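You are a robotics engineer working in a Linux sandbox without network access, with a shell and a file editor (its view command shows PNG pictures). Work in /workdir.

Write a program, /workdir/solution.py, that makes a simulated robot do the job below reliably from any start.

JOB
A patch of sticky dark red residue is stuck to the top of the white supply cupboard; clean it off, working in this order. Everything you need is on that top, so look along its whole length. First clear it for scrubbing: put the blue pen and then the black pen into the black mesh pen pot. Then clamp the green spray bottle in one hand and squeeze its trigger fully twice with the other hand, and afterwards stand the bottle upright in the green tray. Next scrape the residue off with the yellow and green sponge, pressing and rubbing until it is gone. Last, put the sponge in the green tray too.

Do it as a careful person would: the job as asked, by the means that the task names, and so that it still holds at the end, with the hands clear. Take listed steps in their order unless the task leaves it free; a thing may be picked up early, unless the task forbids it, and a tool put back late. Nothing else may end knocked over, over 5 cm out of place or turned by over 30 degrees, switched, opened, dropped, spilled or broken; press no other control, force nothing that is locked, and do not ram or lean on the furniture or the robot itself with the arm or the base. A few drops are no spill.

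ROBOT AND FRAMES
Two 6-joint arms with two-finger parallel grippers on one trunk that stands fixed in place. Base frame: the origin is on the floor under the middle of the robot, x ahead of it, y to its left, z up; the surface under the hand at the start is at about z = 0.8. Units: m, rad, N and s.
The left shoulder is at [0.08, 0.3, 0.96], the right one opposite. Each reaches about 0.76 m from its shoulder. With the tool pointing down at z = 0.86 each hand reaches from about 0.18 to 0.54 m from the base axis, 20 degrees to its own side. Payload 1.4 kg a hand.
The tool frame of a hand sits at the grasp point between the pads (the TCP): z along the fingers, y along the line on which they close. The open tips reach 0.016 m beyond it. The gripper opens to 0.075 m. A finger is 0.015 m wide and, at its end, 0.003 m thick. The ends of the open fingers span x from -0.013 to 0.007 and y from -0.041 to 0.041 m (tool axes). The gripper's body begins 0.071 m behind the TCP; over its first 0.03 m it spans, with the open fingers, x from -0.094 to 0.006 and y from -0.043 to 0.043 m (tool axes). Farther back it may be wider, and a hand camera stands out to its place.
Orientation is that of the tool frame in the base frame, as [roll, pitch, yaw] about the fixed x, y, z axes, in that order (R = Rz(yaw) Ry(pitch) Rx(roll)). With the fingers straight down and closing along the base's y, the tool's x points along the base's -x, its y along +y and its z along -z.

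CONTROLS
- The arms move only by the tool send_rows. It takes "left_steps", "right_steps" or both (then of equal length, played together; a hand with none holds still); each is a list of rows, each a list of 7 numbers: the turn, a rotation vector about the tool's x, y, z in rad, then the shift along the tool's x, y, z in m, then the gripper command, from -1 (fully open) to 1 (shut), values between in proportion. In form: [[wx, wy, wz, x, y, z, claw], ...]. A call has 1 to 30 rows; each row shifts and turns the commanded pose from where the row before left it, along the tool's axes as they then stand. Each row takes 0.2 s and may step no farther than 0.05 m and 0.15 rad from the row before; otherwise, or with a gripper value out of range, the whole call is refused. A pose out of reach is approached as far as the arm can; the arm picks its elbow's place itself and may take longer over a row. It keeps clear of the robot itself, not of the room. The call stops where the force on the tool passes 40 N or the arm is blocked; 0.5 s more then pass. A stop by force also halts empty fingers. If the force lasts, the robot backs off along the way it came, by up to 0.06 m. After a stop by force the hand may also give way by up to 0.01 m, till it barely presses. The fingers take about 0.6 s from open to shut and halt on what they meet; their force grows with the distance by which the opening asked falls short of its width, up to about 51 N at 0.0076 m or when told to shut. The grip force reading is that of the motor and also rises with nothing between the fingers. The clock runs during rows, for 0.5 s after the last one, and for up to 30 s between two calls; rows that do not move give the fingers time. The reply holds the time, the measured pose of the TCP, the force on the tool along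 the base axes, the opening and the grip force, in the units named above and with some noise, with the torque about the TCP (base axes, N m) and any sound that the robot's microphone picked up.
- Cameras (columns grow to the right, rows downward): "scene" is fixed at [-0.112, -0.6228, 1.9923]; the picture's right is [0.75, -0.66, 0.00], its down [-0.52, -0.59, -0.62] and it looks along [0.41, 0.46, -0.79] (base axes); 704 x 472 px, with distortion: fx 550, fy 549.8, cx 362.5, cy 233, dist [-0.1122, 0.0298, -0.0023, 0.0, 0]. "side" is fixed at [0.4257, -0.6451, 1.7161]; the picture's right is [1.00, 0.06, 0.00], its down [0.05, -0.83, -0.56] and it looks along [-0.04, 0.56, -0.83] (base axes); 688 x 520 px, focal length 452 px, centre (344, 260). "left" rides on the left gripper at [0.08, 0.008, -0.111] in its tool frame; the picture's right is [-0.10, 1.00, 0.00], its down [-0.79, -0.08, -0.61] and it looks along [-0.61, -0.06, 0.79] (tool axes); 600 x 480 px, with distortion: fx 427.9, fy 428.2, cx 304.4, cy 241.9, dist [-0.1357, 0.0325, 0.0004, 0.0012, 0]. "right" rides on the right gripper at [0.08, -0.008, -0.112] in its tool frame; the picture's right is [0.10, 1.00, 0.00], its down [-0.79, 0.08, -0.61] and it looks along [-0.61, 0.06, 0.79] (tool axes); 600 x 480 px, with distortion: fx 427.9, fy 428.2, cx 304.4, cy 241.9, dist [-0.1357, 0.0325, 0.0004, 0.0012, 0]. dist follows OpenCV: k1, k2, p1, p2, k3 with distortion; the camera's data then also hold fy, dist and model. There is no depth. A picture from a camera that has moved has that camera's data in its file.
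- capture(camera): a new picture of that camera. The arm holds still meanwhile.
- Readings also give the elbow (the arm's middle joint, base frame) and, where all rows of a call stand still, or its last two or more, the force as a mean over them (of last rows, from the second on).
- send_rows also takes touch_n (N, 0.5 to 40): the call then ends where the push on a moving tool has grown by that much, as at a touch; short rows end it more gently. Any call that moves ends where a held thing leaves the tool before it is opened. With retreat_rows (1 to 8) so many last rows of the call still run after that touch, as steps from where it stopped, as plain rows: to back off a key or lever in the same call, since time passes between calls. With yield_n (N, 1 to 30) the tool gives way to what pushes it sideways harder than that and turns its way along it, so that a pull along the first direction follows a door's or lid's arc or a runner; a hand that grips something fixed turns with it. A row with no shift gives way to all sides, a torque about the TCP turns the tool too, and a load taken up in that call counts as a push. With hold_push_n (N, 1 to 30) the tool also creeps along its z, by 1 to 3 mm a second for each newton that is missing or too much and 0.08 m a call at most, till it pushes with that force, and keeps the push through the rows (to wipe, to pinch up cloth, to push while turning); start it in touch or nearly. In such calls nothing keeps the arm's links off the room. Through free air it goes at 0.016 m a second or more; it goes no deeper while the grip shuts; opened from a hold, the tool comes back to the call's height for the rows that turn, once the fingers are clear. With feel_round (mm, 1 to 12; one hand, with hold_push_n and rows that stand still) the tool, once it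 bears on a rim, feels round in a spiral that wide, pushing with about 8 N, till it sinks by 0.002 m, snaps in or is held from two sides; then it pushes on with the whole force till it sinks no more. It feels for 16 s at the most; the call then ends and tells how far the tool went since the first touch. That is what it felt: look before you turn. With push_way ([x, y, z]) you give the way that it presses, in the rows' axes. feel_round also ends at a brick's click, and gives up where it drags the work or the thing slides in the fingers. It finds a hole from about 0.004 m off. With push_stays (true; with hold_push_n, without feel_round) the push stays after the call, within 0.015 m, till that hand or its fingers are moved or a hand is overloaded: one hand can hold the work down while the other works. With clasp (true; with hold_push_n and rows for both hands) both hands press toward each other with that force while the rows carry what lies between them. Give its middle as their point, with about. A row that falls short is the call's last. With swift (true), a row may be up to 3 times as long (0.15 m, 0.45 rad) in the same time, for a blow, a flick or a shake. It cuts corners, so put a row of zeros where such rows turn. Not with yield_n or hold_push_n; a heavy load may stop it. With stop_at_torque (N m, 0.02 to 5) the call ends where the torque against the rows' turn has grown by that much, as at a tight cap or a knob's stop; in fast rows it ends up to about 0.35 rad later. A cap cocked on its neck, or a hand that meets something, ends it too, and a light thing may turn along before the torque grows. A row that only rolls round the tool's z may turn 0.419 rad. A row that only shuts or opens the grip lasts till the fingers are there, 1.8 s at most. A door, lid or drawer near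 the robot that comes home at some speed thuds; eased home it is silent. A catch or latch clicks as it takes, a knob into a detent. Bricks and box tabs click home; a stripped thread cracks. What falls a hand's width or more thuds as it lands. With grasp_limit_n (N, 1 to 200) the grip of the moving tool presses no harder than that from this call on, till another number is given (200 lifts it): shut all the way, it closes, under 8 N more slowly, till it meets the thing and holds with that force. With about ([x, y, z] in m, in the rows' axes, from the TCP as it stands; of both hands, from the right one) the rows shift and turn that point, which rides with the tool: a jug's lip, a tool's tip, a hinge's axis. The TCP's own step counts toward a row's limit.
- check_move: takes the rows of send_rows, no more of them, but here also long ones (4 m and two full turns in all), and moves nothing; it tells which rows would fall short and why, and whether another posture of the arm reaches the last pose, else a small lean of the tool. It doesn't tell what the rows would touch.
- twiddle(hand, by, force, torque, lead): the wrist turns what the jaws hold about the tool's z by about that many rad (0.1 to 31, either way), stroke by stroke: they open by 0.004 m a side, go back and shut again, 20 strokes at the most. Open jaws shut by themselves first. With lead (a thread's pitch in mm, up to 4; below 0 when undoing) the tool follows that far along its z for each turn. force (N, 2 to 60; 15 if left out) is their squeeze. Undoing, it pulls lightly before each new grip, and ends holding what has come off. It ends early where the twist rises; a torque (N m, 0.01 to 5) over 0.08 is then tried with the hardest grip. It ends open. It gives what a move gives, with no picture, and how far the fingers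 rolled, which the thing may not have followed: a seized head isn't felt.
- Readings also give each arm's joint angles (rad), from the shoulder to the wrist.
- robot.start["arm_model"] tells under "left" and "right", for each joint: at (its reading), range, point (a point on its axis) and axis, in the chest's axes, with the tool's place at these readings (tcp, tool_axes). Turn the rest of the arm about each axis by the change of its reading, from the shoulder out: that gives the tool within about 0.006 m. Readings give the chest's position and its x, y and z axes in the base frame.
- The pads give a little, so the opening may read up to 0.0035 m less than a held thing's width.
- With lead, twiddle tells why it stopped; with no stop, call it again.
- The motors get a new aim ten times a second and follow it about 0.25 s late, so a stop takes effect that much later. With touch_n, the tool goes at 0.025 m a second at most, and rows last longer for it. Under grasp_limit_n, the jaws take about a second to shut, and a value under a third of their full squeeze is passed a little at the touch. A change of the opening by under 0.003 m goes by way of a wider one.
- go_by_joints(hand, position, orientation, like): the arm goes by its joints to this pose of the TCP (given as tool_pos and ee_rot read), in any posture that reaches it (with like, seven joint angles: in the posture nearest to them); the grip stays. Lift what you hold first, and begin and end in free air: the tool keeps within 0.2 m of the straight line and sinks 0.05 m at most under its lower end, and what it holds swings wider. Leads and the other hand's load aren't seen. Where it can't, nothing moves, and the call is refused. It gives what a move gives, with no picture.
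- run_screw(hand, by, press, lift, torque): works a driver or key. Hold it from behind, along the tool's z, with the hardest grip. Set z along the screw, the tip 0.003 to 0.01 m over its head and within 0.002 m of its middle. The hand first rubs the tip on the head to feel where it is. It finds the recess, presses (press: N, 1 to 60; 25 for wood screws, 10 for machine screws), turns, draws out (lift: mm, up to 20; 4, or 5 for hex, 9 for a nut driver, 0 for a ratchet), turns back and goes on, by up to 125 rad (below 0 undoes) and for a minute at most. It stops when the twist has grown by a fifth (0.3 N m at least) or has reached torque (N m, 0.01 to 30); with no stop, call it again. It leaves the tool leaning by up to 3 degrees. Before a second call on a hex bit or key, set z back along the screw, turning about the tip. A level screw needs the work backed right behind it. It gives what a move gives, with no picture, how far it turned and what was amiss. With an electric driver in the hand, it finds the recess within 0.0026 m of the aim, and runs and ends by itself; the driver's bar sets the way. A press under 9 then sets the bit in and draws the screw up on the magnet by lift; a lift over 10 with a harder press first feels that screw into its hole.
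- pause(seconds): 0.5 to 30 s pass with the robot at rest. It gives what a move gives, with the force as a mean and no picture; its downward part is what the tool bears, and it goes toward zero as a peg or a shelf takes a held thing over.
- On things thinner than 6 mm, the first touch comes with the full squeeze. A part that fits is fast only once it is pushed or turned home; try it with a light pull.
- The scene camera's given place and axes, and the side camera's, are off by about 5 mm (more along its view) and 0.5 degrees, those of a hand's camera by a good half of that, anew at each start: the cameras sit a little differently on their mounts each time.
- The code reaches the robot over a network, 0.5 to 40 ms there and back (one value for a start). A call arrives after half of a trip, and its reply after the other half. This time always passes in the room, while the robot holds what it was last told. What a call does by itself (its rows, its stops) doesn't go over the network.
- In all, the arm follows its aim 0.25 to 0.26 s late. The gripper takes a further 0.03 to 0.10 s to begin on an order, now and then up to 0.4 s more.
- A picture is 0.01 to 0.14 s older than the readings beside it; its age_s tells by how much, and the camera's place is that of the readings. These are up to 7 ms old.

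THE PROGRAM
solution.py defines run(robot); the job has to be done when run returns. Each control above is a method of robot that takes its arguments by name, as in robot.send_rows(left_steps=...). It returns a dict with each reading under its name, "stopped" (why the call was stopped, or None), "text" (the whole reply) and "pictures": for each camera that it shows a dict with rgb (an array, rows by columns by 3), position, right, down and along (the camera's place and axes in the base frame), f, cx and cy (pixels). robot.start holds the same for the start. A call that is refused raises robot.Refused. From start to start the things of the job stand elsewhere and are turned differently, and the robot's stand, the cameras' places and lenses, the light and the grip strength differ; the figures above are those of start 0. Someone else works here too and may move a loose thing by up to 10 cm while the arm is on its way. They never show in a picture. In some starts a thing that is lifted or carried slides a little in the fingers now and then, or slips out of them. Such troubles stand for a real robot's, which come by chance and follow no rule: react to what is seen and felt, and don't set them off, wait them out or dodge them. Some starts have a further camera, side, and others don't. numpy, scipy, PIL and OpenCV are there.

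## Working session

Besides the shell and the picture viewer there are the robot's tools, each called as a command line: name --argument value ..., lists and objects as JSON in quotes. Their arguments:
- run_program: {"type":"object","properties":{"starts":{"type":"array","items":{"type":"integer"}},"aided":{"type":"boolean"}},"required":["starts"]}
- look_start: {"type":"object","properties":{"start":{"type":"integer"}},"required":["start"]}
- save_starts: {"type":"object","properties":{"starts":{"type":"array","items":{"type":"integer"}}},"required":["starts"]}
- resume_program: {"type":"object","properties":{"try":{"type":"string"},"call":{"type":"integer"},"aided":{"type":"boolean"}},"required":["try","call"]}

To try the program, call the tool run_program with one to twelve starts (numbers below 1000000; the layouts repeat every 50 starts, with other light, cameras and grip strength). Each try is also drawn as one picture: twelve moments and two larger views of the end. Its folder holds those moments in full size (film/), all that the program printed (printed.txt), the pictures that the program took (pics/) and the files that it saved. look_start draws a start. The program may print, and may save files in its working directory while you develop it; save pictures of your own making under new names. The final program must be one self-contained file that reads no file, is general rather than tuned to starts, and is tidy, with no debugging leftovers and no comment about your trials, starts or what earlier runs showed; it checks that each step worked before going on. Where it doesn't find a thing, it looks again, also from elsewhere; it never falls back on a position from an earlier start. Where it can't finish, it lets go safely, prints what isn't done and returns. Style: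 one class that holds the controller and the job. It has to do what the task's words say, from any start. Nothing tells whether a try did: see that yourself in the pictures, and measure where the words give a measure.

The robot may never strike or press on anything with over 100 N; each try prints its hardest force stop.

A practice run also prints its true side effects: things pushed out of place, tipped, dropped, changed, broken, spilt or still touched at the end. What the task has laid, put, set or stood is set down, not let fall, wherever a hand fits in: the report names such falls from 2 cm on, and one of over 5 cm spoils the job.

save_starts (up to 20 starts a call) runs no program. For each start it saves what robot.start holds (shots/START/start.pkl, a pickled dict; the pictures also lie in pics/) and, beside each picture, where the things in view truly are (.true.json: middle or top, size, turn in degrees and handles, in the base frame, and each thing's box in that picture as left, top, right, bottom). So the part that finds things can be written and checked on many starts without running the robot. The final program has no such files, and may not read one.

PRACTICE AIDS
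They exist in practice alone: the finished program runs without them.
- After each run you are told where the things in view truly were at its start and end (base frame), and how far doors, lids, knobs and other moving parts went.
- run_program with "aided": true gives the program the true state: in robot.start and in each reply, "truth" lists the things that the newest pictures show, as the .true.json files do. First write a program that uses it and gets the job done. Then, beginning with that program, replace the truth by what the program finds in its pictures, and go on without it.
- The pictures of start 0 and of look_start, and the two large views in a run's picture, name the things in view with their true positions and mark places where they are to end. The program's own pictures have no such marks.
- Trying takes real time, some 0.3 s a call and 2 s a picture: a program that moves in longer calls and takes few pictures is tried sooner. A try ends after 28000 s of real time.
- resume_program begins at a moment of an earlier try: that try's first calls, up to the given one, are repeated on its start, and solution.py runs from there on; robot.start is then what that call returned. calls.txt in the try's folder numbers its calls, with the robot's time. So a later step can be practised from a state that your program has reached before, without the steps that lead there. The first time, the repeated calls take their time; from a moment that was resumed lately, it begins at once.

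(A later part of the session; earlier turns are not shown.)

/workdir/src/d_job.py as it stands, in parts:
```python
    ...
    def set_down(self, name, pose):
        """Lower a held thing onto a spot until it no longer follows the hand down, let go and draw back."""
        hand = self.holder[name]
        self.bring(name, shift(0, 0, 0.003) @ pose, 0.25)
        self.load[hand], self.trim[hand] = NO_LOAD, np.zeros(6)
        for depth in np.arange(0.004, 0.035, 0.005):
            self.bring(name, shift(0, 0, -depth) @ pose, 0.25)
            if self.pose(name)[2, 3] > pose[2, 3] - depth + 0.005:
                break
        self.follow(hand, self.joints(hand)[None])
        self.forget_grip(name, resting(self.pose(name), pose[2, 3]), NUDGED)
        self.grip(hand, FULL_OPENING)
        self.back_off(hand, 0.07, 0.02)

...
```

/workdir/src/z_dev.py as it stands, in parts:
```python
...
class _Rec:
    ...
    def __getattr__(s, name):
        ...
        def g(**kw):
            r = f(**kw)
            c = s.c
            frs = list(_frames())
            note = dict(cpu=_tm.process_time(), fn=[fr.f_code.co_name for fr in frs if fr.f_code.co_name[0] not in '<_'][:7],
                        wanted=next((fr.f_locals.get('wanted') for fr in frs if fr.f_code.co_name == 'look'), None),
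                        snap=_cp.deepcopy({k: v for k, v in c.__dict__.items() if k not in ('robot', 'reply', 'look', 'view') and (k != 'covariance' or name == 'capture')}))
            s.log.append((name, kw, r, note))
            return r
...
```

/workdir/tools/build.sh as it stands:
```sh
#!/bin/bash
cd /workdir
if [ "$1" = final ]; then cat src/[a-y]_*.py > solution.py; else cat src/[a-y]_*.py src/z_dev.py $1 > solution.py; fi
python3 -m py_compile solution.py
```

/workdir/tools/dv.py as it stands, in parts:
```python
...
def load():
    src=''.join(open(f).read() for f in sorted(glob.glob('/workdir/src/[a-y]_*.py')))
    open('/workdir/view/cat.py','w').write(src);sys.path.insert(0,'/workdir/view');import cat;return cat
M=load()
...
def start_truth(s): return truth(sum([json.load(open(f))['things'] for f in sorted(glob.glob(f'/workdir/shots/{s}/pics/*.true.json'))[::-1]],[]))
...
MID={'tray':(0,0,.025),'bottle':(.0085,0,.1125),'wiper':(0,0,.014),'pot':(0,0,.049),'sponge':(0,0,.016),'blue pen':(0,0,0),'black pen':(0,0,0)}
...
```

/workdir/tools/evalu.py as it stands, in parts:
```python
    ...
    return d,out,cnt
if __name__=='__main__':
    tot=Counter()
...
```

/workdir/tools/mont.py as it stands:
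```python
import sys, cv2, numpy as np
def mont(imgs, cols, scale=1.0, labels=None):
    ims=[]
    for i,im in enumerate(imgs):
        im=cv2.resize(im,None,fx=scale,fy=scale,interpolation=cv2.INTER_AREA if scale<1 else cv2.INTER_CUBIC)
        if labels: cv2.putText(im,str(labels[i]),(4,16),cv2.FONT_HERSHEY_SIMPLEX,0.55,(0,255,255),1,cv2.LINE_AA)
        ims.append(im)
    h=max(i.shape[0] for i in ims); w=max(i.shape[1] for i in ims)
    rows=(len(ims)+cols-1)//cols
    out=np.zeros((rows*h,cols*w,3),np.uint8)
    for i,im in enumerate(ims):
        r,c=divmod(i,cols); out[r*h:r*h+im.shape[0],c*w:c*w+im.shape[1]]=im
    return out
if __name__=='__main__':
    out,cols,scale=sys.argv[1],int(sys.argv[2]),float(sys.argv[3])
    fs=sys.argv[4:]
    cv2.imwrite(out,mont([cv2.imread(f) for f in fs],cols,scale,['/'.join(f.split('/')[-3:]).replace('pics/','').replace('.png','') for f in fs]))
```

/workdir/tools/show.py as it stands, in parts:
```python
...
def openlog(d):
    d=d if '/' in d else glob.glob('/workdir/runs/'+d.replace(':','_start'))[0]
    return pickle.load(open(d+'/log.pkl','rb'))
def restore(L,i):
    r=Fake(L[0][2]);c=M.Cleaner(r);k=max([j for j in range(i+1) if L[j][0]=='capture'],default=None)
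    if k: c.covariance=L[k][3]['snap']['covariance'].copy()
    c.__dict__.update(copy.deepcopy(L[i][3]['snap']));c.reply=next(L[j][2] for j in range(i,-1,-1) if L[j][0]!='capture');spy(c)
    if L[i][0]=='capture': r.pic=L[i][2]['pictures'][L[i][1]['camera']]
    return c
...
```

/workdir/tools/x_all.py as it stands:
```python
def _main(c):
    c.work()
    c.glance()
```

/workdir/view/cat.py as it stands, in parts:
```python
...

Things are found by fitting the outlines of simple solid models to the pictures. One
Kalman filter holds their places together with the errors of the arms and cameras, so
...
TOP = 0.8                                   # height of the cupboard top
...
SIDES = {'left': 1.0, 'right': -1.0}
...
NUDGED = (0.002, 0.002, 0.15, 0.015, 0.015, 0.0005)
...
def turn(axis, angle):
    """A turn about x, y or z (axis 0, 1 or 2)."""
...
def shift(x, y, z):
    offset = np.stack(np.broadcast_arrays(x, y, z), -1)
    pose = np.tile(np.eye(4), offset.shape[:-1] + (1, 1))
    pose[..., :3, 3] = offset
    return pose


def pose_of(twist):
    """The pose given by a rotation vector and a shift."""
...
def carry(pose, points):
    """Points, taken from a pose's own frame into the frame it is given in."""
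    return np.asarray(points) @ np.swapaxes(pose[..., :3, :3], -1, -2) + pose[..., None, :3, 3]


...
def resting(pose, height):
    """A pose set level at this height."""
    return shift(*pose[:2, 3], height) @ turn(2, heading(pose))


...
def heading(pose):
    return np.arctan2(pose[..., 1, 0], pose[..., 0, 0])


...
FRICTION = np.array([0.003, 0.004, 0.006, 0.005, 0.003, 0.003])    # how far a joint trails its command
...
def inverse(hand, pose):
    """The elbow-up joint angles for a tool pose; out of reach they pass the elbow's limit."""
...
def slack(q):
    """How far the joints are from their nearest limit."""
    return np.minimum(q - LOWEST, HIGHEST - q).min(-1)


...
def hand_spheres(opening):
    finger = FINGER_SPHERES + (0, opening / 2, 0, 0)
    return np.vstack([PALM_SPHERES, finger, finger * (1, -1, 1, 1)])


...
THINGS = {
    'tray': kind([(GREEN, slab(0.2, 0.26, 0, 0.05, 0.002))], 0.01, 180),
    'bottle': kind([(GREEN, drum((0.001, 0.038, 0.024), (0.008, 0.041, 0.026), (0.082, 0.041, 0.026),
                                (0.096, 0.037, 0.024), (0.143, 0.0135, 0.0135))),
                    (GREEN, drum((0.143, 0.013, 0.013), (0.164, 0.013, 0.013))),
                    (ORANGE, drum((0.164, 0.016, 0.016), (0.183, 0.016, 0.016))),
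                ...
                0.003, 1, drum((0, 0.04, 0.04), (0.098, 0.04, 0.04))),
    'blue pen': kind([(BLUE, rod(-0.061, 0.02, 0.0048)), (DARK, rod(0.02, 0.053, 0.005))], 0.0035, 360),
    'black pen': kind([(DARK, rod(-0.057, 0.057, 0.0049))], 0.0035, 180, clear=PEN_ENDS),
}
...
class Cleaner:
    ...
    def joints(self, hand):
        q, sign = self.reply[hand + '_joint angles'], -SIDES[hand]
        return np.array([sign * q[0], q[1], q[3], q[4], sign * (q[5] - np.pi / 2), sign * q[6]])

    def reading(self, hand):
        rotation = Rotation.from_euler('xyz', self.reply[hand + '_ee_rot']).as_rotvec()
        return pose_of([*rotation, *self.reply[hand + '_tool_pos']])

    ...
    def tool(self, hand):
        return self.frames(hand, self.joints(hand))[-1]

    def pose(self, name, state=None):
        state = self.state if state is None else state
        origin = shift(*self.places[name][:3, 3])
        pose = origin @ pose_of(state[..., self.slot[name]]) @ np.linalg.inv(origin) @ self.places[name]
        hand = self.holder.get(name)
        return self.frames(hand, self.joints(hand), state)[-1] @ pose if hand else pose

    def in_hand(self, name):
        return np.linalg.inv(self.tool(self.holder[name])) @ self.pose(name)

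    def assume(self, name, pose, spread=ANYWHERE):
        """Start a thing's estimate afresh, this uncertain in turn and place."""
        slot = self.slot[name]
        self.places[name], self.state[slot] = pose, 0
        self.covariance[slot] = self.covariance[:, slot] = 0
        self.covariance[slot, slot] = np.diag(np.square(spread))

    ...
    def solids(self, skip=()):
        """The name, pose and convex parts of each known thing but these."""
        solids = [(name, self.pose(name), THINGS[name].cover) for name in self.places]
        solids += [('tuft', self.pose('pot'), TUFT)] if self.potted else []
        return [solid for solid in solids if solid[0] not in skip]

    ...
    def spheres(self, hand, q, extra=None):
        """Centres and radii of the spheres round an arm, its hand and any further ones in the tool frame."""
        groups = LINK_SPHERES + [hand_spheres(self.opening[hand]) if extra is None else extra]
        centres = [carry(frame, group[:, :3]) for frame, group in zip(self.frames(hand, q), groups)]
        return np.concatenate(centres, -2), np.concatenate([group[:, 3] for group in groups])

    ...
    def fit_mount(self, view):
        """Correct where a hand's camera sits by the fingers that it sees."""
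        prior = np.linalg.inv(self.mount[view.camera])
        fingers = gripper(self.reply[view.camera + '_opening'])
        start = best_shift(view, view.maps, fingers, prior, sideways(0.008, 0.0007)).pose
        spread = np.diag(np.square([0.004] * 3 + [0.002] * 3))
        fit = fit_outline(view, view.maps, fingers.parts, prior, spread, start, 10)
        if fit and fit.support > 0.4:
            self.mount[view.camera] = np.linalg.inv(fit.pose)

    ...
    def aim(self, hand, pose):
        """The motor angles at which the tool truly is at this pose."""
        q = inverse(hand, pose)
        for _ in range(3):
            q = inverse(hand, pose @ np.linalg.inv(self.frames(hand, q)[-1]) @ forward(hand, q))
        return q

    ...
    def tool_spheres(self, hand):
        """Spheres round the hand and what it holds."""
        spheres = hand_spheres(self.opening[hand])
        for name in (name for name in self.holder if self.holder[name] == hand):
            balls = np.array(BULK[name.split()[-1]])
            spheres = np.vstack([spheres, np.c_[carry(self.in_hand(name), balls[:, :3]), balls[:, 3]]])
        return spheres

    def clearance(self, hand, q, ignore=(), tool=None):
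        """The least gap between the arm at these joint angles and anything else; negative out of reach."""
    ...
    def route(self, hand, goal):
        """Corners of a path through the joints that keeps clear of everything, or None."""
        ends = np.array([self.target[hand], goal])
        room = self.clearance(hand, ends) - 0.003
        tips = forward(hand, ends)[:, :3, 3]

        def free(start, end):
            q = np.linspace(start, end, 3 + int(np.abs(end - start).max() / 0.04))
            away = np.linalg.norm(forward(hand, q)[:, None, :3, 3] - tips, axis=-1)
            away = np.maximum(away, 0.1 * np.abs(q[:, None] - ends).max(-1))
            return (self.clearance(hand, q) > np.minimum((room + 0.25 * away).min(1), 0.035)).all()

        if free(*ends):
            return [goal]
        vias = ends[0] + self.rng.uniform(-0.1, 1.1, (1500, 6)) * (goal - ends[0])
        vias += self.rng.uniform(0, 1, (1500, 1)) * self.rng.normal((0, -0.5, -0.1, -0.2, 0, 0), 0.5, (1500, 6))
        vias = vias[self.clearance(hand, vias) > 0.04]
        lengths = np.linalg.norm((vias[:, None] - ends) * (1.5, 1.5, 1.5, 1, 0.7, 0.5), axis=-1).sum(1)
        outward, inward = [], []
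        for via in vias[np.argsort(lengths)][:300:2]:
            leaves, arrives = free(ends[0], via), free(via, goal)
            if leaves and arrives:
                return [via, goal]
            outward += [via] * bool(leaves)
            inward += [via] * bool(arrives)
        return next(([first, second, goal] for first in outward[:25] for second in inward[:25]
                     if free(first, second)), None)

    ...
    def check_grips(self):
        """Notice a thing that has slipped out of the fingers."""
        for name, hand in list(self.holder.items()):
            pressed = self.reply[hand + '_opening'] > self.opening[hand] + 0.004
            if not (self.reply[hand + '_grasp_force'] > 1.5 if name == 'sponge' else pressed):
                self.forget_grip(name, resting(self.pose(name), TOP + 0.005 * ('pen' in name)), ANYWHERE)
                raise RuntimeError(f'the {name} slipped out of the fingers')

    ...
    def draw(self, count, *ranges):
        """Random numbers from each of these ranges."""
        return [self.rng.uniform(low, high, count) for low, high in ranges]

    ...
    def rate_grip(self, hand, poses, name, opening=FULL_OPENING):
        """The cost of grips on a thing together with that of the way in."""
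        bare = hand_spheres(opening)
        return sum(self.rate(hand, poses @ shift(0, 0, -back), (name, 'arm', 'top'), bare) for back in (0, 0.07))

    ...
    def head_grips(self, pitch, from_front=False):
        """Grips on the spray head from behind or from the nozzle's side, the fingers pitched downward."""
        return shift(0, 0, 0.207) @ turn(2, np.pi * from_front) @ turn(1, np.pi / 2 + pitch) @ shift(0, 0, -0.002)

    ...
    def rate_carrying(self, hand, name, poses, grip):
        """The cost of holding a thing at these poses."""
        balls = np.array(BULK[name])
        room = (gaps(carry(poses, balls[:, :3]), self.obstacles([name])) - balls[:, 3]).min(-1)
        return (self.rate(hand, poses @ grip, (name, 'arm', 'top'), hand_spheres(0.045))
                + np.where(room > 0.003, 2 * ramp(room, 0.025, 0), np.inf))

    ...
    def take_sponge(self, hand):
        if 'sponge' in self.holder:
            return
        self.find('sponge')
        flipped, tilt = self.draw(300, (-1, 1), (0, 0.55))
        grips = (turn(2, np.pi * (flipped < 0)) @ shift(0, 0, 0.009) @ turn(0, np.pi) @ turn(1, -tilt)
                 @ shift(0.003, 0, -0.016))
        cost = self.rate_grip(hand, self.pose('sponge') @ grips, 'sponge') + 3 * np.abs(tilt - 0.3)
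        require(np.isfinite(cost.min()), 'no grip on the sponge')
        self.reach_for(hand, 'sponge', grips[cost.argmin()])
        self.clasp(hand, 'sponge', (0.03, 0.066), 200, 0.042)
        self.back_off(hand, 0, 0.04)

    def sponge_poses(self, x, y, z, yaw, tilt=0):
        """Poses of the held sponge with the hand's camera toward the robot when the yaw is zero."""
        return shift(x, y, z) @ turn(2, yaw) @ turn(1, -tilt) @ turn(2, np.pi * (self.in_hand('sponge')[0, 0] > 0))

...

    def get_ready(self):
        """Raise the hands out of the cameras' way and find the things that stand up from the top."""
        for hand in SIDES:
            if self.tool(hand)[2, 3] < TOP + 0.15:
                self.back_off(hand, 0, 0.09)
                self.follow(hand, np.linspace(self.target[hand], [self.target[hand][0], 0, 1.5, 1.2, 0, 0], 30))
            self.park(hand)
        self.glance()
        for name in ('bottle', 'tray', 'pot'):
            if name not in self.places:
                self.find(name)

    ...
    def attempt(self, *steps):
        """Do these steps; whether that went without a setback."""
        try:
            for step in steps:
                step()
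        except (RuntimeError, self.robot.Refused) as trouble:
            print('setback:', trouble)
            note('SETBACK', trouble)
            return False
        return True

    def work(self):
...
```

View /workdir/view/a.png

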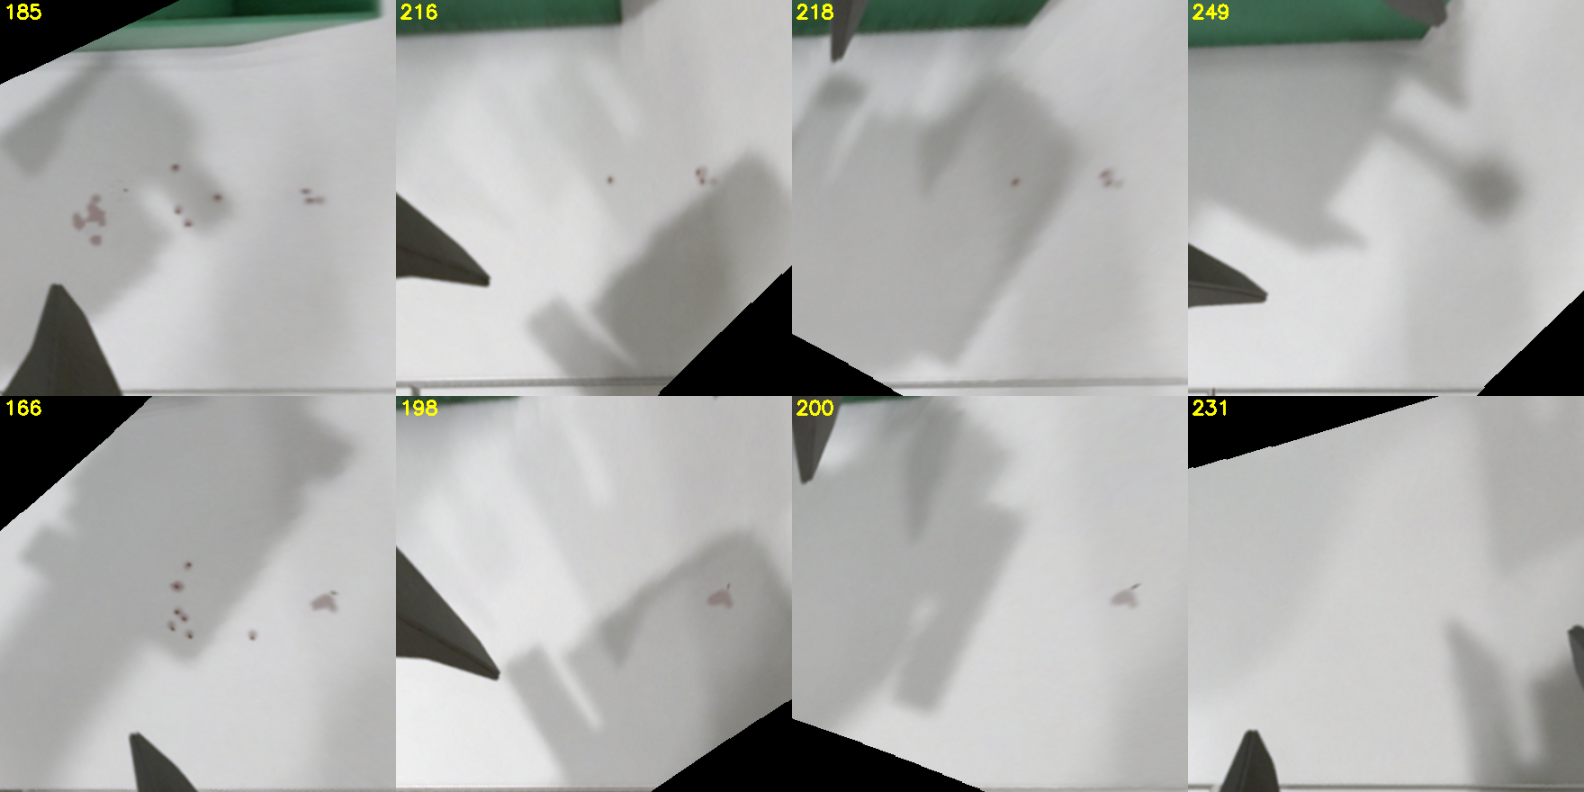

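```bash
cd /workdir; export OMP_NUM_THREADS=1; python3 tools/show.py 017:0 72 135 | cut -c1-170; cat > /tmp/t9.py <<'E'
import sys;sys.path.insert(0,'/workdir/tools')
from show import *
L=openlog('017:0');c=restore(L,77)
grip=c.head_grips(.5);hand='right'
goal=c.aim(hand,c.pose('bottle')@grip@M.shift(0,0,-.07))
print(c.target[hand],goal,c.clearance(hand,np.array([c.target[hand],goal])),c.joints('left'))
q=np.linspace(c.target[hand],goal,20);print(c.clearance(hand,q));print(c.clearance(hand,q,('arm',)));print(c.clearance(hand,q,('bottle',)))
c=restore(L,259);print(c.tool('right'),c.in_hand('sponge'),c.pose('sponge'),c.joints('right'))
E
python3 /tmp/t9.py
```

```text
72 l 14 travel<inspect<check_pen<stow_pen<attempt t125 [0.477 0.184 1.016] miss [ 0 -2 -5] op 0.0253 gf 0 F [ 4 -1  1] 
73 PIC left inspect<check_pen<stow_pen<attempt<work :: tra -5 3 -0 | pot -8 4 0 
74 l 9 travel<inspect<tour<find<take_bottle t131 [0.238 0.083 1.045] miss [ 1  0 -1] op 0.0253 gf 0 F [ 2 -2  1] 
75 PIC left inspect<tour<find<take_bottle<squeeze :: tra -3 3 -0 | bot -4 2 0 | spo 1 1 0 
76 l 21 travel<park<reach_for<lift_bottle<take_bottl t144 [0.152 0.547 1.152] miss [ 1 -1 -1] op 0.0253 gf 0 F [ 2 -1 -2] 
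77 r 3 grip<reach_for<lift_bottle<take_bottle<squee t145 [ 0.157 -0.55   1.158] miss [ 0  0 -1] op 0.0750 gf 0 F [1 1 0] 
78 l 3 grip<recover<attempt<work t150 [0.152 0.546 1.154] miss [ 0 -2  1] op 0.0554 gf 0 F [ 1  0 -1] 
79 r 3 grip<recover<attempt<work t151 [ 0.157 -0.55   1.158] miss [ 0  0 -1] op 0.0750 gf 0 F [1 0 0] 
80 l 26 travel<inspect<tour<find<take_bottle t158 [0.417 0.188 1.07 ] miss [-2  0  0] op 0.0554 gf 0 F [-3  0 -3] 
81 PIC left inspect<tour<find<take_bottle<squeeze :: tra -2 3 -0 | bot -13 1 0 
82 l 26 travel<park<reach_for<lift_bottle<take_bottl t170 [0.151 0.546 1.153] miss [-1 -1  0] op 0.0554 gf 0 F [ 2 -1  1] 
83 r 3 grip<reach_for<lift_bottle<take_bottle<squee t171 [ 0.157 -0.55   1.158] miss [ 0  0 -1] op 0.0750 gf 0 F [0 0 1] 
84 l 3 grip<recover<attempt<work t176 [0.151 0.545 1.153] miss [-1 -2  0] op 0.0750 gf 0 F [0 1 2] 
85 r 3 grip<recover<attempt<work t177 [ 0.157 -0.55   1.158] miss [ 0  0 -1] op 0.0750 gf 0 F [0 1 0] 
86 l 16 travel<inspect<tour<find<take_bottle t184 [0.404 0.083 1.227] miss [-2 -2  0] op 0.0750 gf 0 F [-4  2 -7] 
87 l 10 travel<inspect<tour<find<take_bottle t186 [ 0.284 -0.122  1.   ] miss [-2  0 -1] op 0.0750 gf 0 F [-4  9 -4] 
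88 PIC left inspect<tour<find<take_bottle<squeeze :: tra -2 3 -0 | bot -10 1 0 
89 l 8 travel<park<reach_for<lift_bottle<take_bottl t195 [0.358 0.026 1.15 ] miss [-1 -3 -5] op 0.0750 gf 0 F [ 4 -3  2] 
90 l 17 travel<park<reach_for<lift_bottle<take_bottl t199 [0.151 0.546 1.151] miss [-1 -2 -1] op 0.0750 gf 0 F [2 0 3] 
91 r 3 grip<reach_for<lift_bottle<take_bottle<squee t200 [ 0.157 -0.55   1.158] miss [ 0  0 -1] op 0.0750 gf 0 F [-1 -1  1] 
92 r 13 travel<reach_for<lift_bottle<take_bottle<squ t206 [ 0.403 -0.199  1.212] miss [-2  0  0] op 0.0750 gf 0 F [ 0 -1  3] 
93 r 7 travel<reach_for<lift_bottle<take_bottle<squ t207 [ 0.365 -0.097  1.043] miss [-1  0  2] op 0.0750 gf 0 F [ 1 -1  1] 
94 PIC right check<reach_for<lift_bottle<take_bottle<sque :: bot -9 1 1 | pot -5 4 0 
95 r 5 glide<reach_for<lift_bottle<take_bottle<sque t210 [ 0.396 -0.098  1.028] miss [-1  0  3] op 0.0750 gf 0 F [-2  0  1] 
96 PIC right check<reach_for<lift_bottle<take_bottle<sque :: tra -1 3 -1 | bot -9 1 1 
97 r 3 glide<reach_for<lift_bottle<take_bottle<sque t211 [ 0.401 -0.099  1.02 ] miss [-1 -1 -2] op 0.0750 gf 0 F [-4 -4 -3] 
98 r 3 settle<reach_for<lift_bottle<take_bottle<squ t212 [ 0.402 -0.099  1.025] miss [ 1 -1  2] op 0.0750 gf 0 F [-4 -4 -3] 
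99 r 5 glide<reach_for<lift_bottle<take_bottle<sque t214 [ 0.428 -0.099  1.009] miss [-1  0  1] op 0.0750 gf 0 F [-3 -1 -1] 
100 PIC right check<reach_for<lift_bottle<take_bottle<sque :: tra -1 3 -1 | bot -8 1 1 
101 r 3 grip<clasp<lift_bottle<take_bottle<squeeze<a t216 [ 0.429 -0.099  1.01 ] miss [1 0 2] op 0.0238 gf 51 F [-3 -2  0] 
102 r 8 glide<bring<lift_bottle<take_bottle<squeeze t218 [ 0.43  -0.099  1.037] miss [1 0 2] op 0.0238 gf 51 F [-1  0 -8] 
103 PIC right lift_bottle<take_bottle<squeeze<attempt<work :: bot* -8 2 2 
104 r 11 glide<bring<squeeze<attempt<work t222 [ 0.431 -0.112  1.037] miss [2 2 3] op 0.0238 gf 51 F [ 4  2 -2] 
105 PIC right squeeze<attempt<work :: bot* -6 2 -1 | pot -4 3 0 
106 l 3 grip<reach_for<squeeze<attempt<work t223 [0.152 0.546 1.15 ] miss [-1 -2 -2] op 0.0750 gf 0 F [1 1 2] 
107 l 23 travel<reach_for<squeeze<attempt<work t228 [ 0.423 -0.033  0.99 ] miss [-1 -1  3] op 0.0750 gf 0 F [ 3 -1  0] 
108 PIC left check<reach_for<squeeze<attempt<work :: bot* -6 2 0 
109 l 4 glide<reach_for<squeeze<attempt<work t230 [ 0.433 -0.067  0.992] miss [-2 -1  2] op 0.0750 gf 0 F [-3  4  2] 
110 PIC left check<reach_for<squeeze<attempt<work :: bot* -6 2 0 
111 l 3 glide<reach_for<squeeze<attempt<work t231 [ 0.435 -0.07   0.991] miss [-2  1  1] op 0.0750 gf 0 F [-3  2  1] 
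112 l 5 glide<reach_for<squeeze<attempt<work t233 [ 0.446 -0.099  0.993] miss [-2  1  1] op 0.0750 gf 0 F [-4  3  1] 
113 PIC left check<reach_for<squeeze<attempt<work :: bot* -5 2 1 
114 l 3 grip<squeeze<attempt<work t234 [ 0.445 -0.1    0.993] miss [-4 -1  1] op 0.0522 gf 51 F [-4  4  2]  heard: click
115 l 3 grip<squeeze<attempt<work t236 [ 0.449 -0.097  0.993] miss [1 2 1] op 0.0750 gf 0 F [0 0 0] 
116 l 3 grip<squeeze<attempt<work t238 [ 0.445 -0.099  0.994] miss [-4  0  1] op 0.0526 gf 50 F [ 1  0 -1]  heard: click
117 l 3 grip<squeeze<attempt<work t239 [ 0.449 -0.097  0.993] miss [0 2 1] op 0.0751 gf 0 F [-1  1  0] 
118 l 6 glide<back_off<squeeze<attempt<work t241 [ 0.421 -0.036  0.983] miss [-2 -2 -5] op 0.0751 gf 0 F [ 1 -3  0] 
119 l 23 travel<park<squeeze<attempt<work t246 [0.153 0.548 1.153] miss [1 0 1] op 0.0751 gf 0 F [ 2  0 -2] 
120 PIC right stow_bottle<attempt<work :: bot* -6 3 1 | pot -5 3 0 
121 PIC scene glance<check_tray<stow_bottle<attempt<work :: tra -0 3 -1 | bot* -4 1 2 | spo 3 1 0 | wip -3 2 0 | pot -4 4 0 
122 PIC side glance<check_tray<stow_bottle<attempt<work :: tra -0 3 -1 | bot* -2 1 1 | spo 3 1 0 | wip -1 2 -0 | pot -4 4 0 
123 r 7 glide<bring<stow_bottle<attempt<work t250 [ 0.437 -0.113  1.086] miss [-2  0  1] op 0.0238 gf 51 F [-4 -2 -9] 
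124 r 18 glide<bring<stow_bottle<attempt<work t254 [ 0.597 -0.029  1.09 ] miss [-2 -1  6] op 0.0238 gf 50 F [-10  -4 -10] 
125 PIC scene glance<stow_bottle<attempt<work :: tra -0 3 -1 | spo 3 1 0 UNSEEN
126 PIC side glance<stow_bottle<attempt<work :: tra 0 4 -1 | bot* -3 1 2 | spo 3 1 0 
127 r 9 glide<bring<stand_bottle<stow_bottle<attempt t258 [ 0.6   -0.027  1.03 ] miss [1 1 2] op 0.0238 gf 51 F [ 6  2 -3] 
128 PIC right stand_bottle<stow_bottle<attempt<work :: bot* -3 7 0 | pot -4 4 0 
129 PIC scene glance<stand_bottle<stow_bottle<attempt<work :: tra -0 3 -1 | spo 3 1 0 | wip -0 2 -0 UNSEEN
130 PIC side glance<stand_bottle<stow_bottle<attempt<work :: tra -0 4 -1 | bot* -2 6 -1 | spo 3 1 0 | wip -0 2 -0 
131 r 4 glide<bring<set_down<stand_bottle<stow_bottl t260 [ 0.601 -0.026  1.016] miss [2 1 0] op 0.0238 gf 50 F [ 8  2 -4] 
132 r 9 glide<bring<set_down<stand_bottle<stow_bottl t263 [ 0.599 -0.027  1.01 ] miss [-1  1  1] op 0.0238 gf 51 F [8 4 4] 
133 r 3 glide<bring<set_down<stand_bottle<stow_bottl t264 [ 0.599 -0.027  1.009] miss [0 1 5] op 0.0238 gf 51 F [8 3 5] 
134 r 3 set_down<stand_bottle<stow_bottle<attempt<wo t265 [ 0.599 -0.027  1.009] miss [0 0 0] op 0.0238 gf 51 F [ 0  0 -1] 
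[-1.2 -0.5  1.7  1.   0.   0. ] [ 0.812 -0.221  2.083  0.369  0.673  0.45 ] [0.05  0.025] [ 1.194 -0.501  1.7    1.004 -0.003  0.002]
[0.05  0.051 0.052 0.053 0.054 0.055 0.055 0.056 0.057 0.058 0.059 0.059 0.06  0.061 0.062 0.062 0.051 0.022 0.012 0.025]
[0.05  0.051 0.052 0.053 0.054 0.055 0.055 0.056 0.057 0.058 0.059 0.059 0.06  0.061 0.062 0.062 0.051 0.022 0.012 0.025]
[0.05  0.051 0.052 0.053 0.054 0.055 0.055 0.056 0.057 0.058 0.059 0.059 0.06  0.061 0.062 0.062 0.063 0.063 0.064 0.064]
[[-0.733 -0.195  0.651  0.632]
 [-0.141  0.981  0.134 -0.135]
 [-0.665  0.007 -0.747  0.841]
 [ 0.     0.     0.     1.   ]] [[ 0.956 -0.002 -0.294  0.   ]
 [ 0.    -1.     0.007  0.   ]
 [-0.294 -0.007 -0.956  0.027]
 [ 0.     0.     0.     1.   ]] [[-0.893  0.192 -0.408  0.649]
 [-0.174 -0.981 -0.08  -0.131]
 [-0.416 -0.     0.909  0.821]
 [ 0.     0.     0.     1.   ]] [0.283 0.951 1.103 0.433 0.078 0.115]
```

```bash
cd /workdir; export OMP_NUM_THREADS=1; cat > /tmp/t9.py <<'E'
import sys;sys.path.insert(0,'/workdir/tools')
from show import *
L=openlog('017:0');c=restore(L,253);hand='right';M.note=print
grip=np.linalg.inv(c.in_hand('sponge'));print(c.pose('tray'))
for x in (.58,.6,.62,.64):
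  for tilt in (0,.1,.2,.3,.4):
    p=c.sponge_poses(np.array([x]),-.135,M.TOP+.003+.04*np.sin(tilt),.2,tilt)
    q=c.aim(hand,p@grip)
    print(x,tilt,q[0],c.clearance(hand,q,('sponge','arm','top'),M.hand_spheres(.075)),c.rate_grip(hand,p@grip,'sponge'),[c.rate_carrying(hand,'sponge',M.shift(0,0,u)@p,grip) for u in (0,.07)])
E
python3 /tmp/t9.py
```

```text
[[ 0.999 -0.043  0.005  0.626]
 [ 0.043  0.999 -0.    -0.081]
 [-0.005  0.     1.     0.799]
 [ 0.     0.     0.     1.   ]]
0.58 0 [0.298 1.205 0.525 1.188 0.043 0.141] [-1.] [inf] [array([inf]), array([inf])]
0.58 0.1 [0.302 0.998 0.93  0.89  0.054 0.141] [0.008] [2.204] [array([inf]), array([0.91])]
0.58 0.2 [0.306 0.873 1.179 0.667 0.067 0.141] [0.007] [2.149] [array([inf]), array([0.053])]
0.58 0.3 [0.311 0.778 1.376 0.464 0.079 0.139] [0.008] [1.33] [array([inf]), array([0.035])]
0.58 0.4 [0.315 0.705 1.544 0.27  0.092 0.136] [0.006] [1.521] [array([inf]), array([0.025])]
0.6 0 [0.287 1.352 0.24  1.326 0.04  0.131] [-1.] [inf] [array([inf]), array([inf])]
0.6 0.1 [0.291 1.13  0.677 1.011 0.05  0.131] [0.012] [2.277] [array([1.66]), array([inf])]
0.6 0.2 [0.294 0.965 1.008 0.745 0.061 0.13 ] [0.011] [1.688] [array([1.054]), array([0.341])]
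0.6 0.3 [0.298 0.855 1.237 0.526 0.072 0.129] [0.012] [1.547] [array([1.119]), array([0.])]
0.6 0.4 [0.302 0.774 1.422 0.322 0.084 0.126] [0.011] [1.09] [array([1.47]), array([0.])]
0.62 0 [0.278 1.36  0.24  1.318 0.037 0.121] [-1.] [inf] [array([inf]), array([inf])]
0.62 0.1 [0.28  1.351 0.24  1.226 0.046 0.121] [-1.] [inf] [array([inf]), array([inf])]
0.62 0.2 [0.283 1.08  0.789 0.849 0.056 0.121] [0.014] [1.212] [array([0.246]), array([inf])]
0.62 0.3 [0.287 0.942 1.076 0.599 0.066 0.119] [0.014] [1.108] [array([0.]), array([0.])]
0.62 0.4 [0.29  0.848 1.287 0.382 0.076 0.116] [0.014] [1.158] [array([0.]), array([0.])]
0.64 0 [0.268 1.367 0.24  1.31  0.035 0.112] [-1.] [inf] [array([inf]), array([inf])]
0.64 0.1 [0.271 1.359 0.24  1.218 0.043 0.112] [-1.] [inf] [array([inf]), array([inf])]
0.64 0.2 [0.273 1.288 0.378 1.05  0.051 0.111] [-1.] [inf] [array([inf]), array([inf])]
0.64 0.3 [0.276 1.046 0.878 0.692 0.06  0.11 ] [0.014] [0.918] [array([0.]), array([inf])]
0.64 0.4 [0.279 0.931 1.133 0.452 0.069 0.108] [0.013] [0.953] [array([0.]), array([0.])]
```

```bash
cd /workdir; cat > tools/ksim.py <<'E'
"""ksim.py starts.. [-m move things at random] [-sN seed] [-v]: the planner on an ideal kinematic robot with ideal sight"""
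import sys;sys.path.insert(0,'/workdir/tools')
from dv import *
from scipy.spatial.transform import Rotation as Rot
from multiprocessing import Pool
import io,contextlib,traceback
M.FRICTION[:]=0;M.STIFFNESS=M.STIFFNESS*1e6
OPT=[x for x in sys.argv[1:] if x[0]=='-'];V='-v' in OPT
def stack():
    fr=sys._getframe(1);out=[]
    while fr:
        if 'cat.py' in fr.f_code.co_filename and fr.f_code.co_name not in('send','follow','glide','bring','attempt','work','<lambda>','<genexpr>'): out.append(fr.f_code.co_name)
        fr=fr.f_back
    return '<'.join(out[:3])
def footprint(n,P):
    c=np.vstack([p[1] for p in M.THINGS[n].cover]);lo,hi=c.min(0),c.max(0)
    if n=='bottle': lo[0],hi[0]=-.041,.041
    return M.carry(P,np.mgrid[lo[0]:hi[0]:9j,lo[1]:hi[1]:9j,0:1].reshape(3,-1).T)[:,:2]
class Sim:
    class Refused(Exception): pass
    def __init__(s,S,seed):
        s.start=pickle.load(open(f'/workdir/shots/{S}/start.pkl','rb'));s.rng=rng=np.random.default_rng(seed*1000+S)
        T=start_truth(S);p=T.pop('pens');rng.shuffle(p);T['blue pen'],T['black pen']=p[:2];s.W=T
        s.corner=T['wiper'][:2,3]-(.304,.1);s.residue=s.corner+(.123,.3);s.held={};s.rubs=0;s.warn={};s.calls=0;s.rows=0;s.inpot=set();s.events=[]
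        s.r={k:v for k,v in s.start.items() if k!='pictures'};s.cmd={}
        for h in M.SIDES: s.cmd[h]=M.pose_of([*Rot.from_euler('xyz',s.r[h+'_ee_rot']).as_rotvec(),*s.r[h+'_tool_pos']]);s.put(h)
        if '-m' in OPT: s.nudge(rng.choice(['blue pen','black pen','bottle','bottle','sponge','pot','tray']))
        for o in OPT:
            if o[:2]=='-b': s.W['bottle']=M.shift(*s.W['bottle'][:3,3])@M.turn(2,rng.uniform(-np.pi,np.pi) if o=='-b' else np.radians(float(o[2:])))
    def nudge(s,n):
        for _ in range(200):
            a=s.rng.uniform(-np.pi,np.pi);d=s.rng.uniform(.04,.1);P=M.shift(d*np.cos(a),d*np.sin(a),0)@s.W[n];f=footprint(n,P)
            if (f>s.corner+.01).all() and (f<s.corner+(.41,.79)).all() and np.linalg.norm(f-s.residue,axis=1).min()>.03 and all(np.linalg.norm(f[:,None]-footprint(m,s.W[m]),axis=-1).min()>.025 for m in s.W if m!=n):
                s.W[n]=P;s.events.append(f'moved {n}');return
    def put(s,h):
        q=M.inverse(h,s.cmd[h]);g=-M.SIDES[h];s.r[h+'_joint angles']=[g*q[0],q[1],0,q[2],q[3],g*q[4]+np.pi/2,g*q[5]]
        s.r[h+'_tool_pos']=s.cmd[h][:3,3];s.r[h+'_ee_rot']=Rot.from_matrix(s.cmd[h][:3,:3]).as_euler('xyz')
        for n,(hh,G) in s.held.items():
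            if hh==h: s.W[n]=s.cmd[h]@G
        return q
    def flag(s,what,v):
        k=(stack(),what);s.warn[k]=min(v,s.warn.get(k,9))
    def send_rows(s,**kw):
        h=next(k[:-6] for k in kw if k.endswith('_steps'));s.calls+=1;text='';qs=[];st=stack();c=s.c
        for row in kw[h+'_steps']:
            assert np.linalg.norm(row[:3])<=.15 and np.linalg.norm(row[3:6])<=.05,row
            s.cmd[h]=s.cmd[h]@M.pose_of(row[:6]);qs.append(s.put(h));s.rows+=1
        qs=np.array(qs)
        if M.slack(qs).min()<0: s.flag('slack',M.slack(qs).min())
        if len(c.places)>3 and not st.startswith('grip') and 'get_ready' not in st:
            ign=['top']+['tuft']*('pen' in st)
            centres,radii=c.spheres(h,qs,c.tool_spheres(h));solids=c.solids(c.holder)
            ok=M.slack(qs)>.03
            if ok.any() and c.clearance(h,qs[ok],ign).min()<.002:
                names=[n for n,_,_ in solids]+['arm']
                for n in names:
                    v=c.clearance(h,qs[ok],ign+[m for m in names if m!=n]).min()
                    if v<.002 and not(n=='bottle' and ('reach_for' in st or 'back_off' in st)) and not(n=='sponge' and ('reach_for' in st or 'back_off' in st)) and not('pen' in n and ('reach_for' in st or 'back_off' in st)): s.flag(n,v)
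        o=(1-row[6])/2*.075;w,f=0,0
        for n,P in s.W.items():
            x,y,z=M.carry(np.linalg.inv(P),s.cmd[h][None,:3,3])[0];ww=0
            if 'pen' in n and abs(x)<.07 and np.hypot(y,z)<.02 and n not in s.inpot: ww=.0095
            if n=='bottle' and np.hypot(x,y)<.03: ww=.024 if .19<z<.23 else .052 if .14<z<.18 and n in s.held and s.held[n][0]!=h else .026 if .1<z<.19 else 0
            if n=='sponge' and np.hypot(x,y)<.03 and z<.04: ww=.06
            if ww>o:
                w,f=(o,5) if n=='sponge' else (ww,50)
                if ww==.052: text='heard: click'
                else: s.held.setdefault(n,(h,np.linalg.inv(s.cmd[h])@P))
            elif s.held.get(n,' ')[0]==h:
                del s.held[n]
                if 'pen' in n and np.linalg.norm((P-s.W['pot'])[:2,3])<.035:
                    a=s.rng.uniform(0,7);s.inpot.add(n);s.W[n]=M.shift(*s.W['pot'][:3,3])@M.turn(2,a)@M.shift(.01,0,.063)@M.turn(1,-1.05)
                else:
                    s.W[n]=M.resting(P,M.TOP+.005*('pen' in n));s.events.append('%s down tilt %.2f'%(n[:3],np.arccos(min(1,P[2,2]))))
        s.r[h+'_opening'],s.r[h+'_grasp_force']=max(o,w),f
        if V: print(s.calls,h[0],len(qs),st,s.cmd[h][:3,3],qs[-1])
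        return dict(s.r,stopped=None,text=text)
class C(M.Cleaner):
    def look(c,camera,wanted=()):
        s=c.robot;seen=set();c.view=None
        for n,P in s.W.items():
            if n in c.potted or (n=='sponge' and n in c.holder): continue
            if camera in M.SIDES:
                x,y,z=M.carry(np.linalg.inv(c.tool(camera)@c.mount[camera])@P,[MID[n] if n!='bottle' else (0,0,.17)])[0]
                if not(z>.03 and abs(x/z)<.75 and abs(y/z)<.65) and n not in c.holder and not (n=='pot' and any('pen' in k for k in c.holder)): continue
            c.assume(n,np.linalg.inv(c.tool(c.holder[n]))@P if n in c.holder else P);seen.add(n)
        return seen
    def search_pot(c,view,n):
        if n in c.robot.inpot: c.assume(n,c.robot.W[n])
        return n in c.robot.inpot
    def search(c,view,n): return n not in c.robot.inpot
    def redness(c,grid,step):
        s=c.robot;s.rubs+=1;spots={1:[(0,0,.025)],2:[(0,.065,.008),(0,-.06,.005)],3:[(.035,-.07,.006)]}.get(s.rubs,[])
        return sum((np.linalg.norm(grid-s.residue-(x,y),axis=-1)<r for x,y,r in spots),np.zeros(grid.shape[:2]))
def one(job):
    S,seed=job;s=Sim(S,seed);c=s.c=C(s);notes=[];M.note=lambda *a:(notes.append(a),V and print('NOTE',*a));t=time.process_time();out=io.StringIO();b=s.W['bottle']
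    with contextlib.redirect_stdout(sys.stdout if V else out):
        try: c.work()
        except Exception: print(traceback.format_exc()[-600:])
    txt=out.getvalue().replace('setback: ','').replace('\n','; ')
    costs=[a[0][:1]+a[0].split()[-1][:1]+'%.1f'%(np.min(a[1]) if 'grip' in a[0] else a[-1]) for a in notes if 'grip' in a[0] or 'spot' in a[0] or 'turn' in a[0]]
    return '%d/%d b(%.2f %.2f %.0f) %s| %s | %s | rows %d cpu %.0f %s'%(S,seed,*b[:2,3],np.degrees(M.heading(b)),txt,', '.join(s.events).replace('bot down tilt 0.00, ','').replace(' down tilt',''),' '.join(costs),s.rows,time.process_time()-t,' '.join('!%s:%s %.3f'%(*k,v) for k,v in s.warn.items()))
if __name__=='__main__':
    a=[j for x in sys.argv[1:] if x[0]!='-' for j in (range(int(x.split(':')[0]),int(x.split(':')[1])+1) if ':' in x else [int(x)])];seed=next((int(x[2:]) for x in OPT if x[1]=='s'),0)
    with Pool(2) as p:
        for r in (map if V else p.imap)(one,[(S,seed) for S in a]): print(r,flush=True)
E
python3 - <<'E'
def sub(f,a,b,n=1):
    s=open(f).read(); assert s.count(a)>=1,(f,a); open(f,'w').write(s.replace(a,b) if n==0 else s.replace(a,b,n))
sub('/workdir/src/c_move.py',"for via in vias[np.argsort(lengths)][:300:2]:","for via in vias[np.argsort(lengths)][(len(vias) * np.linspace(0, 0.95, 150) ** 2).astype(int)[:len(vias)]]:")
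sub('/workdir/src/d_job.py',"self.draw(300, (-1, 1), (0, 0.55))","self.draw(300, (-1, 1), (0.1, 0.6))")
sub('/workdir/src/d_job.py',"3 * np.abs(tilt - 0.3)","4 * np.abs(tilt - 0.5)")
sub('/workdir/src/z_dev.py',"note = dict(cpu=_tm.process_time(),","note = dict(cpu=_tm.process_time(), wall=_tm.time(),")
E
export OMP_NUM_THREADS=1; time python3 tools/ksim.py 0:9
```

```text
0/0 b(0.44 -0.10 0) all done; | spo 0.12 | pg0.2 pg2.8 bg0.3 bs0.0 ss1.2 | rows 1263 cpu 47 !stow_pen:pot -0.040
1/0 b(0.40 -0.02 -4) all done; | spo 0.31 | pg1.7 pg3.1 bg0.4 bs0.0 ss2.3 | rows 1228 cpu 45 !stow_pen:pot -0.041 !set_down<stow_sponge:pot -0.005 !set_down<stow_sponge:bottle -0.005 !set_down<stow_sponge:tray -0.005 !set_down<stow_sponge:wiper -0.005 !set_down<stow_sponge:blue pen -0.005 !set_down<stow_sponge:black pen -0.005 !set_down<stow_sponge:tuft -0.005 !set_down<stow_sponge:arm -0.005 !back_off<set_down<stow_sponge:pot -0.000 !back_off<set_down<stow_sponge:tray -0.000 !back_off<set_down<stow_sponge:wiper -0.000 !back_off<set_down<stow_sponge:tuft -0.000 !back_off<set_down<stow_sponge:arm -0.000
2/0 b(0.49 0.00 0) all done; | spo 0.46 | pg0.1 pg3.0 bg0.3 bs0.0 ss5.1 | rows 1182 cpu 35 !stow_pen:pot -0.040 !set_down<stow_sponge:pot -0.024 !set_down<stow_sponge:bottle -0.024 !set_down<stow_sponge:tray -0.024 !set_down<stow_sponge:wiper -0.024 !set_down<stow_sponge:blue pen -0.024 !set_down<stow_sponge:black pen -0.024 !set_down<stow_sponge:tuft -0.024 !set_down<stow_sponge:arm -0.024 !back_off<set_down<stow_sponge:pot -0.021 !back_off<set_down<stow_sponge:tray -0.021 !back_off<set_down<stow_sponge:wiper -0.021 !back_off<set_down<stow_sponge:tuft -0.021 !back_off<set_down<stow_sponge:arm -0.021
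3/0 b(0.40 0.04 3) all done; | spo 0.26 | pg0.5 pg6.5 bg0.4 bs0.0 ss1.3 | rows 1220 cpu 52 !stow_pen:pot -0.040 !set_down<stow_sponge:pot 0.001 !set_down<stow_sponge:bottle 0.001 !set_down<stow_sponge:tray 0.001 !set_down<stow_sponge:wiper 0.001 !set_down<stow_sponge:blue pen 0.001 !set_down<stow_sponge:black pen 0.001 !set_down<stow_sponge:tuft 0.001 !set_down<stow_sponge:arm 0.001
4/0 b(0.46 -0.08 82) all done; | spo 0.12 | pg4.2 pg2.8 bg0.4 bs0.0 ss1.2 | rows 1271 cpu 46 !stow_pen:pot -0.042
5/0 b(0.39 -0.05 0) all done; | spo 0.07 | pg3.1 pg2.4 bg0.4 bs0.0 ss1.2 | rows 1303 cpu 84 !stow_pen:pot -0.045 !back_off<set_down<stow_sponge:tray 0.000
6/0 b(0.42 -0.02 -116) all done; | spo 0.14 | pg0.9 pg2.6 bginf tb1.9 bg0.4 bs0.0 ss1.2 | rows 1459 cpu 57 !stow_pen:pot -0.045
7/0 b(0.40 -0.03 -167) all done; | spo 0.25 | pg0.5 pg4.1 bginf tb1.9 bg0.4 bs0.0 ss1.4 | rows 1395 cpu 49 !stow_pen:pot -0.037 !set_down<stow_sponge:pot 0.002 !set_down<stow_sponge:bottle 0.002 !set_down<stow_sponge:tray 0.002 !set_down<stow_sponge:wiper 0.002 !set_down<stow_sponge:blue pen 0.002 !set_down<stow_sponge:black pen 0.002 !set_down<stow_sponge:tuft 0.002 !set_down<stow_sponge:arm 0.002
8/0 b(0.39 -0.03 11) all done; | spo 0.25 | pg1.5 pg3.0 bg0.4 bs0.0 ss1.4 | rows 1215 cpu 57 !stow_pen:pot -0.039 !back_off<set_down<stow_sponge:tray 0.000
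9/0 b(0.49 0.04 -34) all done; | spo 0.36 | pg0.3 pg3.0 bg0.5 bs0.1 ss2.5 | rows 1212 cpu 44 !stow_pen:pot -0.040 !set_down<stow_sponge:pot -0.011 !set_down<stow_sponge:bottle -0.011 !set_down<stow_sponge:tray -0.011 !set_down<stow_sponge:wiper -0.011 !set_down<stow_sponge:blue pen -0.011 !set_down<stow_sponge:black pen -0.011 !set_down<stow_sponge:tuft -0.011 !set_down<stow_sponge:arm -0.011 !back_off<set_down<stow_sponge:pot -0.007 !back_off<set_down<stow_sponge:tray -0.007 !back_off<set_down<stow_sponge:wiper -0.007 !back_off<set_down<stow_sponge:tuft -0.007 !back_off<set_down<stow_sponge:arm -0.007
real	4m43.109s
user	7m19.907s
sys	1m17.696s
```

```bash
cd /workdir; python3 - <<'E'
def sub(f,a,b,n=1):
    s=open(f).read(); assert s.count(a)>=1,(f,a); open(f,'w').write(s.replace(a,b) if n==0 else s.replace(a,b,n))
sub('tools/ksim.py',"""                for n in names:
                    v=c.clear""","""                base=c.clearance(h,qs[ok],ign+names).min()
                if base<.002 and 'set_down' not in st: s.flag('room',base)
                for n in names*int(base>=.002):
                    if n=='pot' and st.startswith('stow_pen') or 'set_down' in st: continue
                    v=c.clear""")
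sub('src/d_job.py',"resting(self.pose(name), pose[2, 3]), NUDGED)","resting(self.pose(name), min(pose[2, 3], TOP + 0.003)), NUDGED)")
E
tools/build.sh tools/x_all.py; export OMP_NUM_THREADS=1; (nice python3 tools/ksim.py 10:29 > /tmp/k1.txt 2>&1 &)
```

```text
(no output)
```

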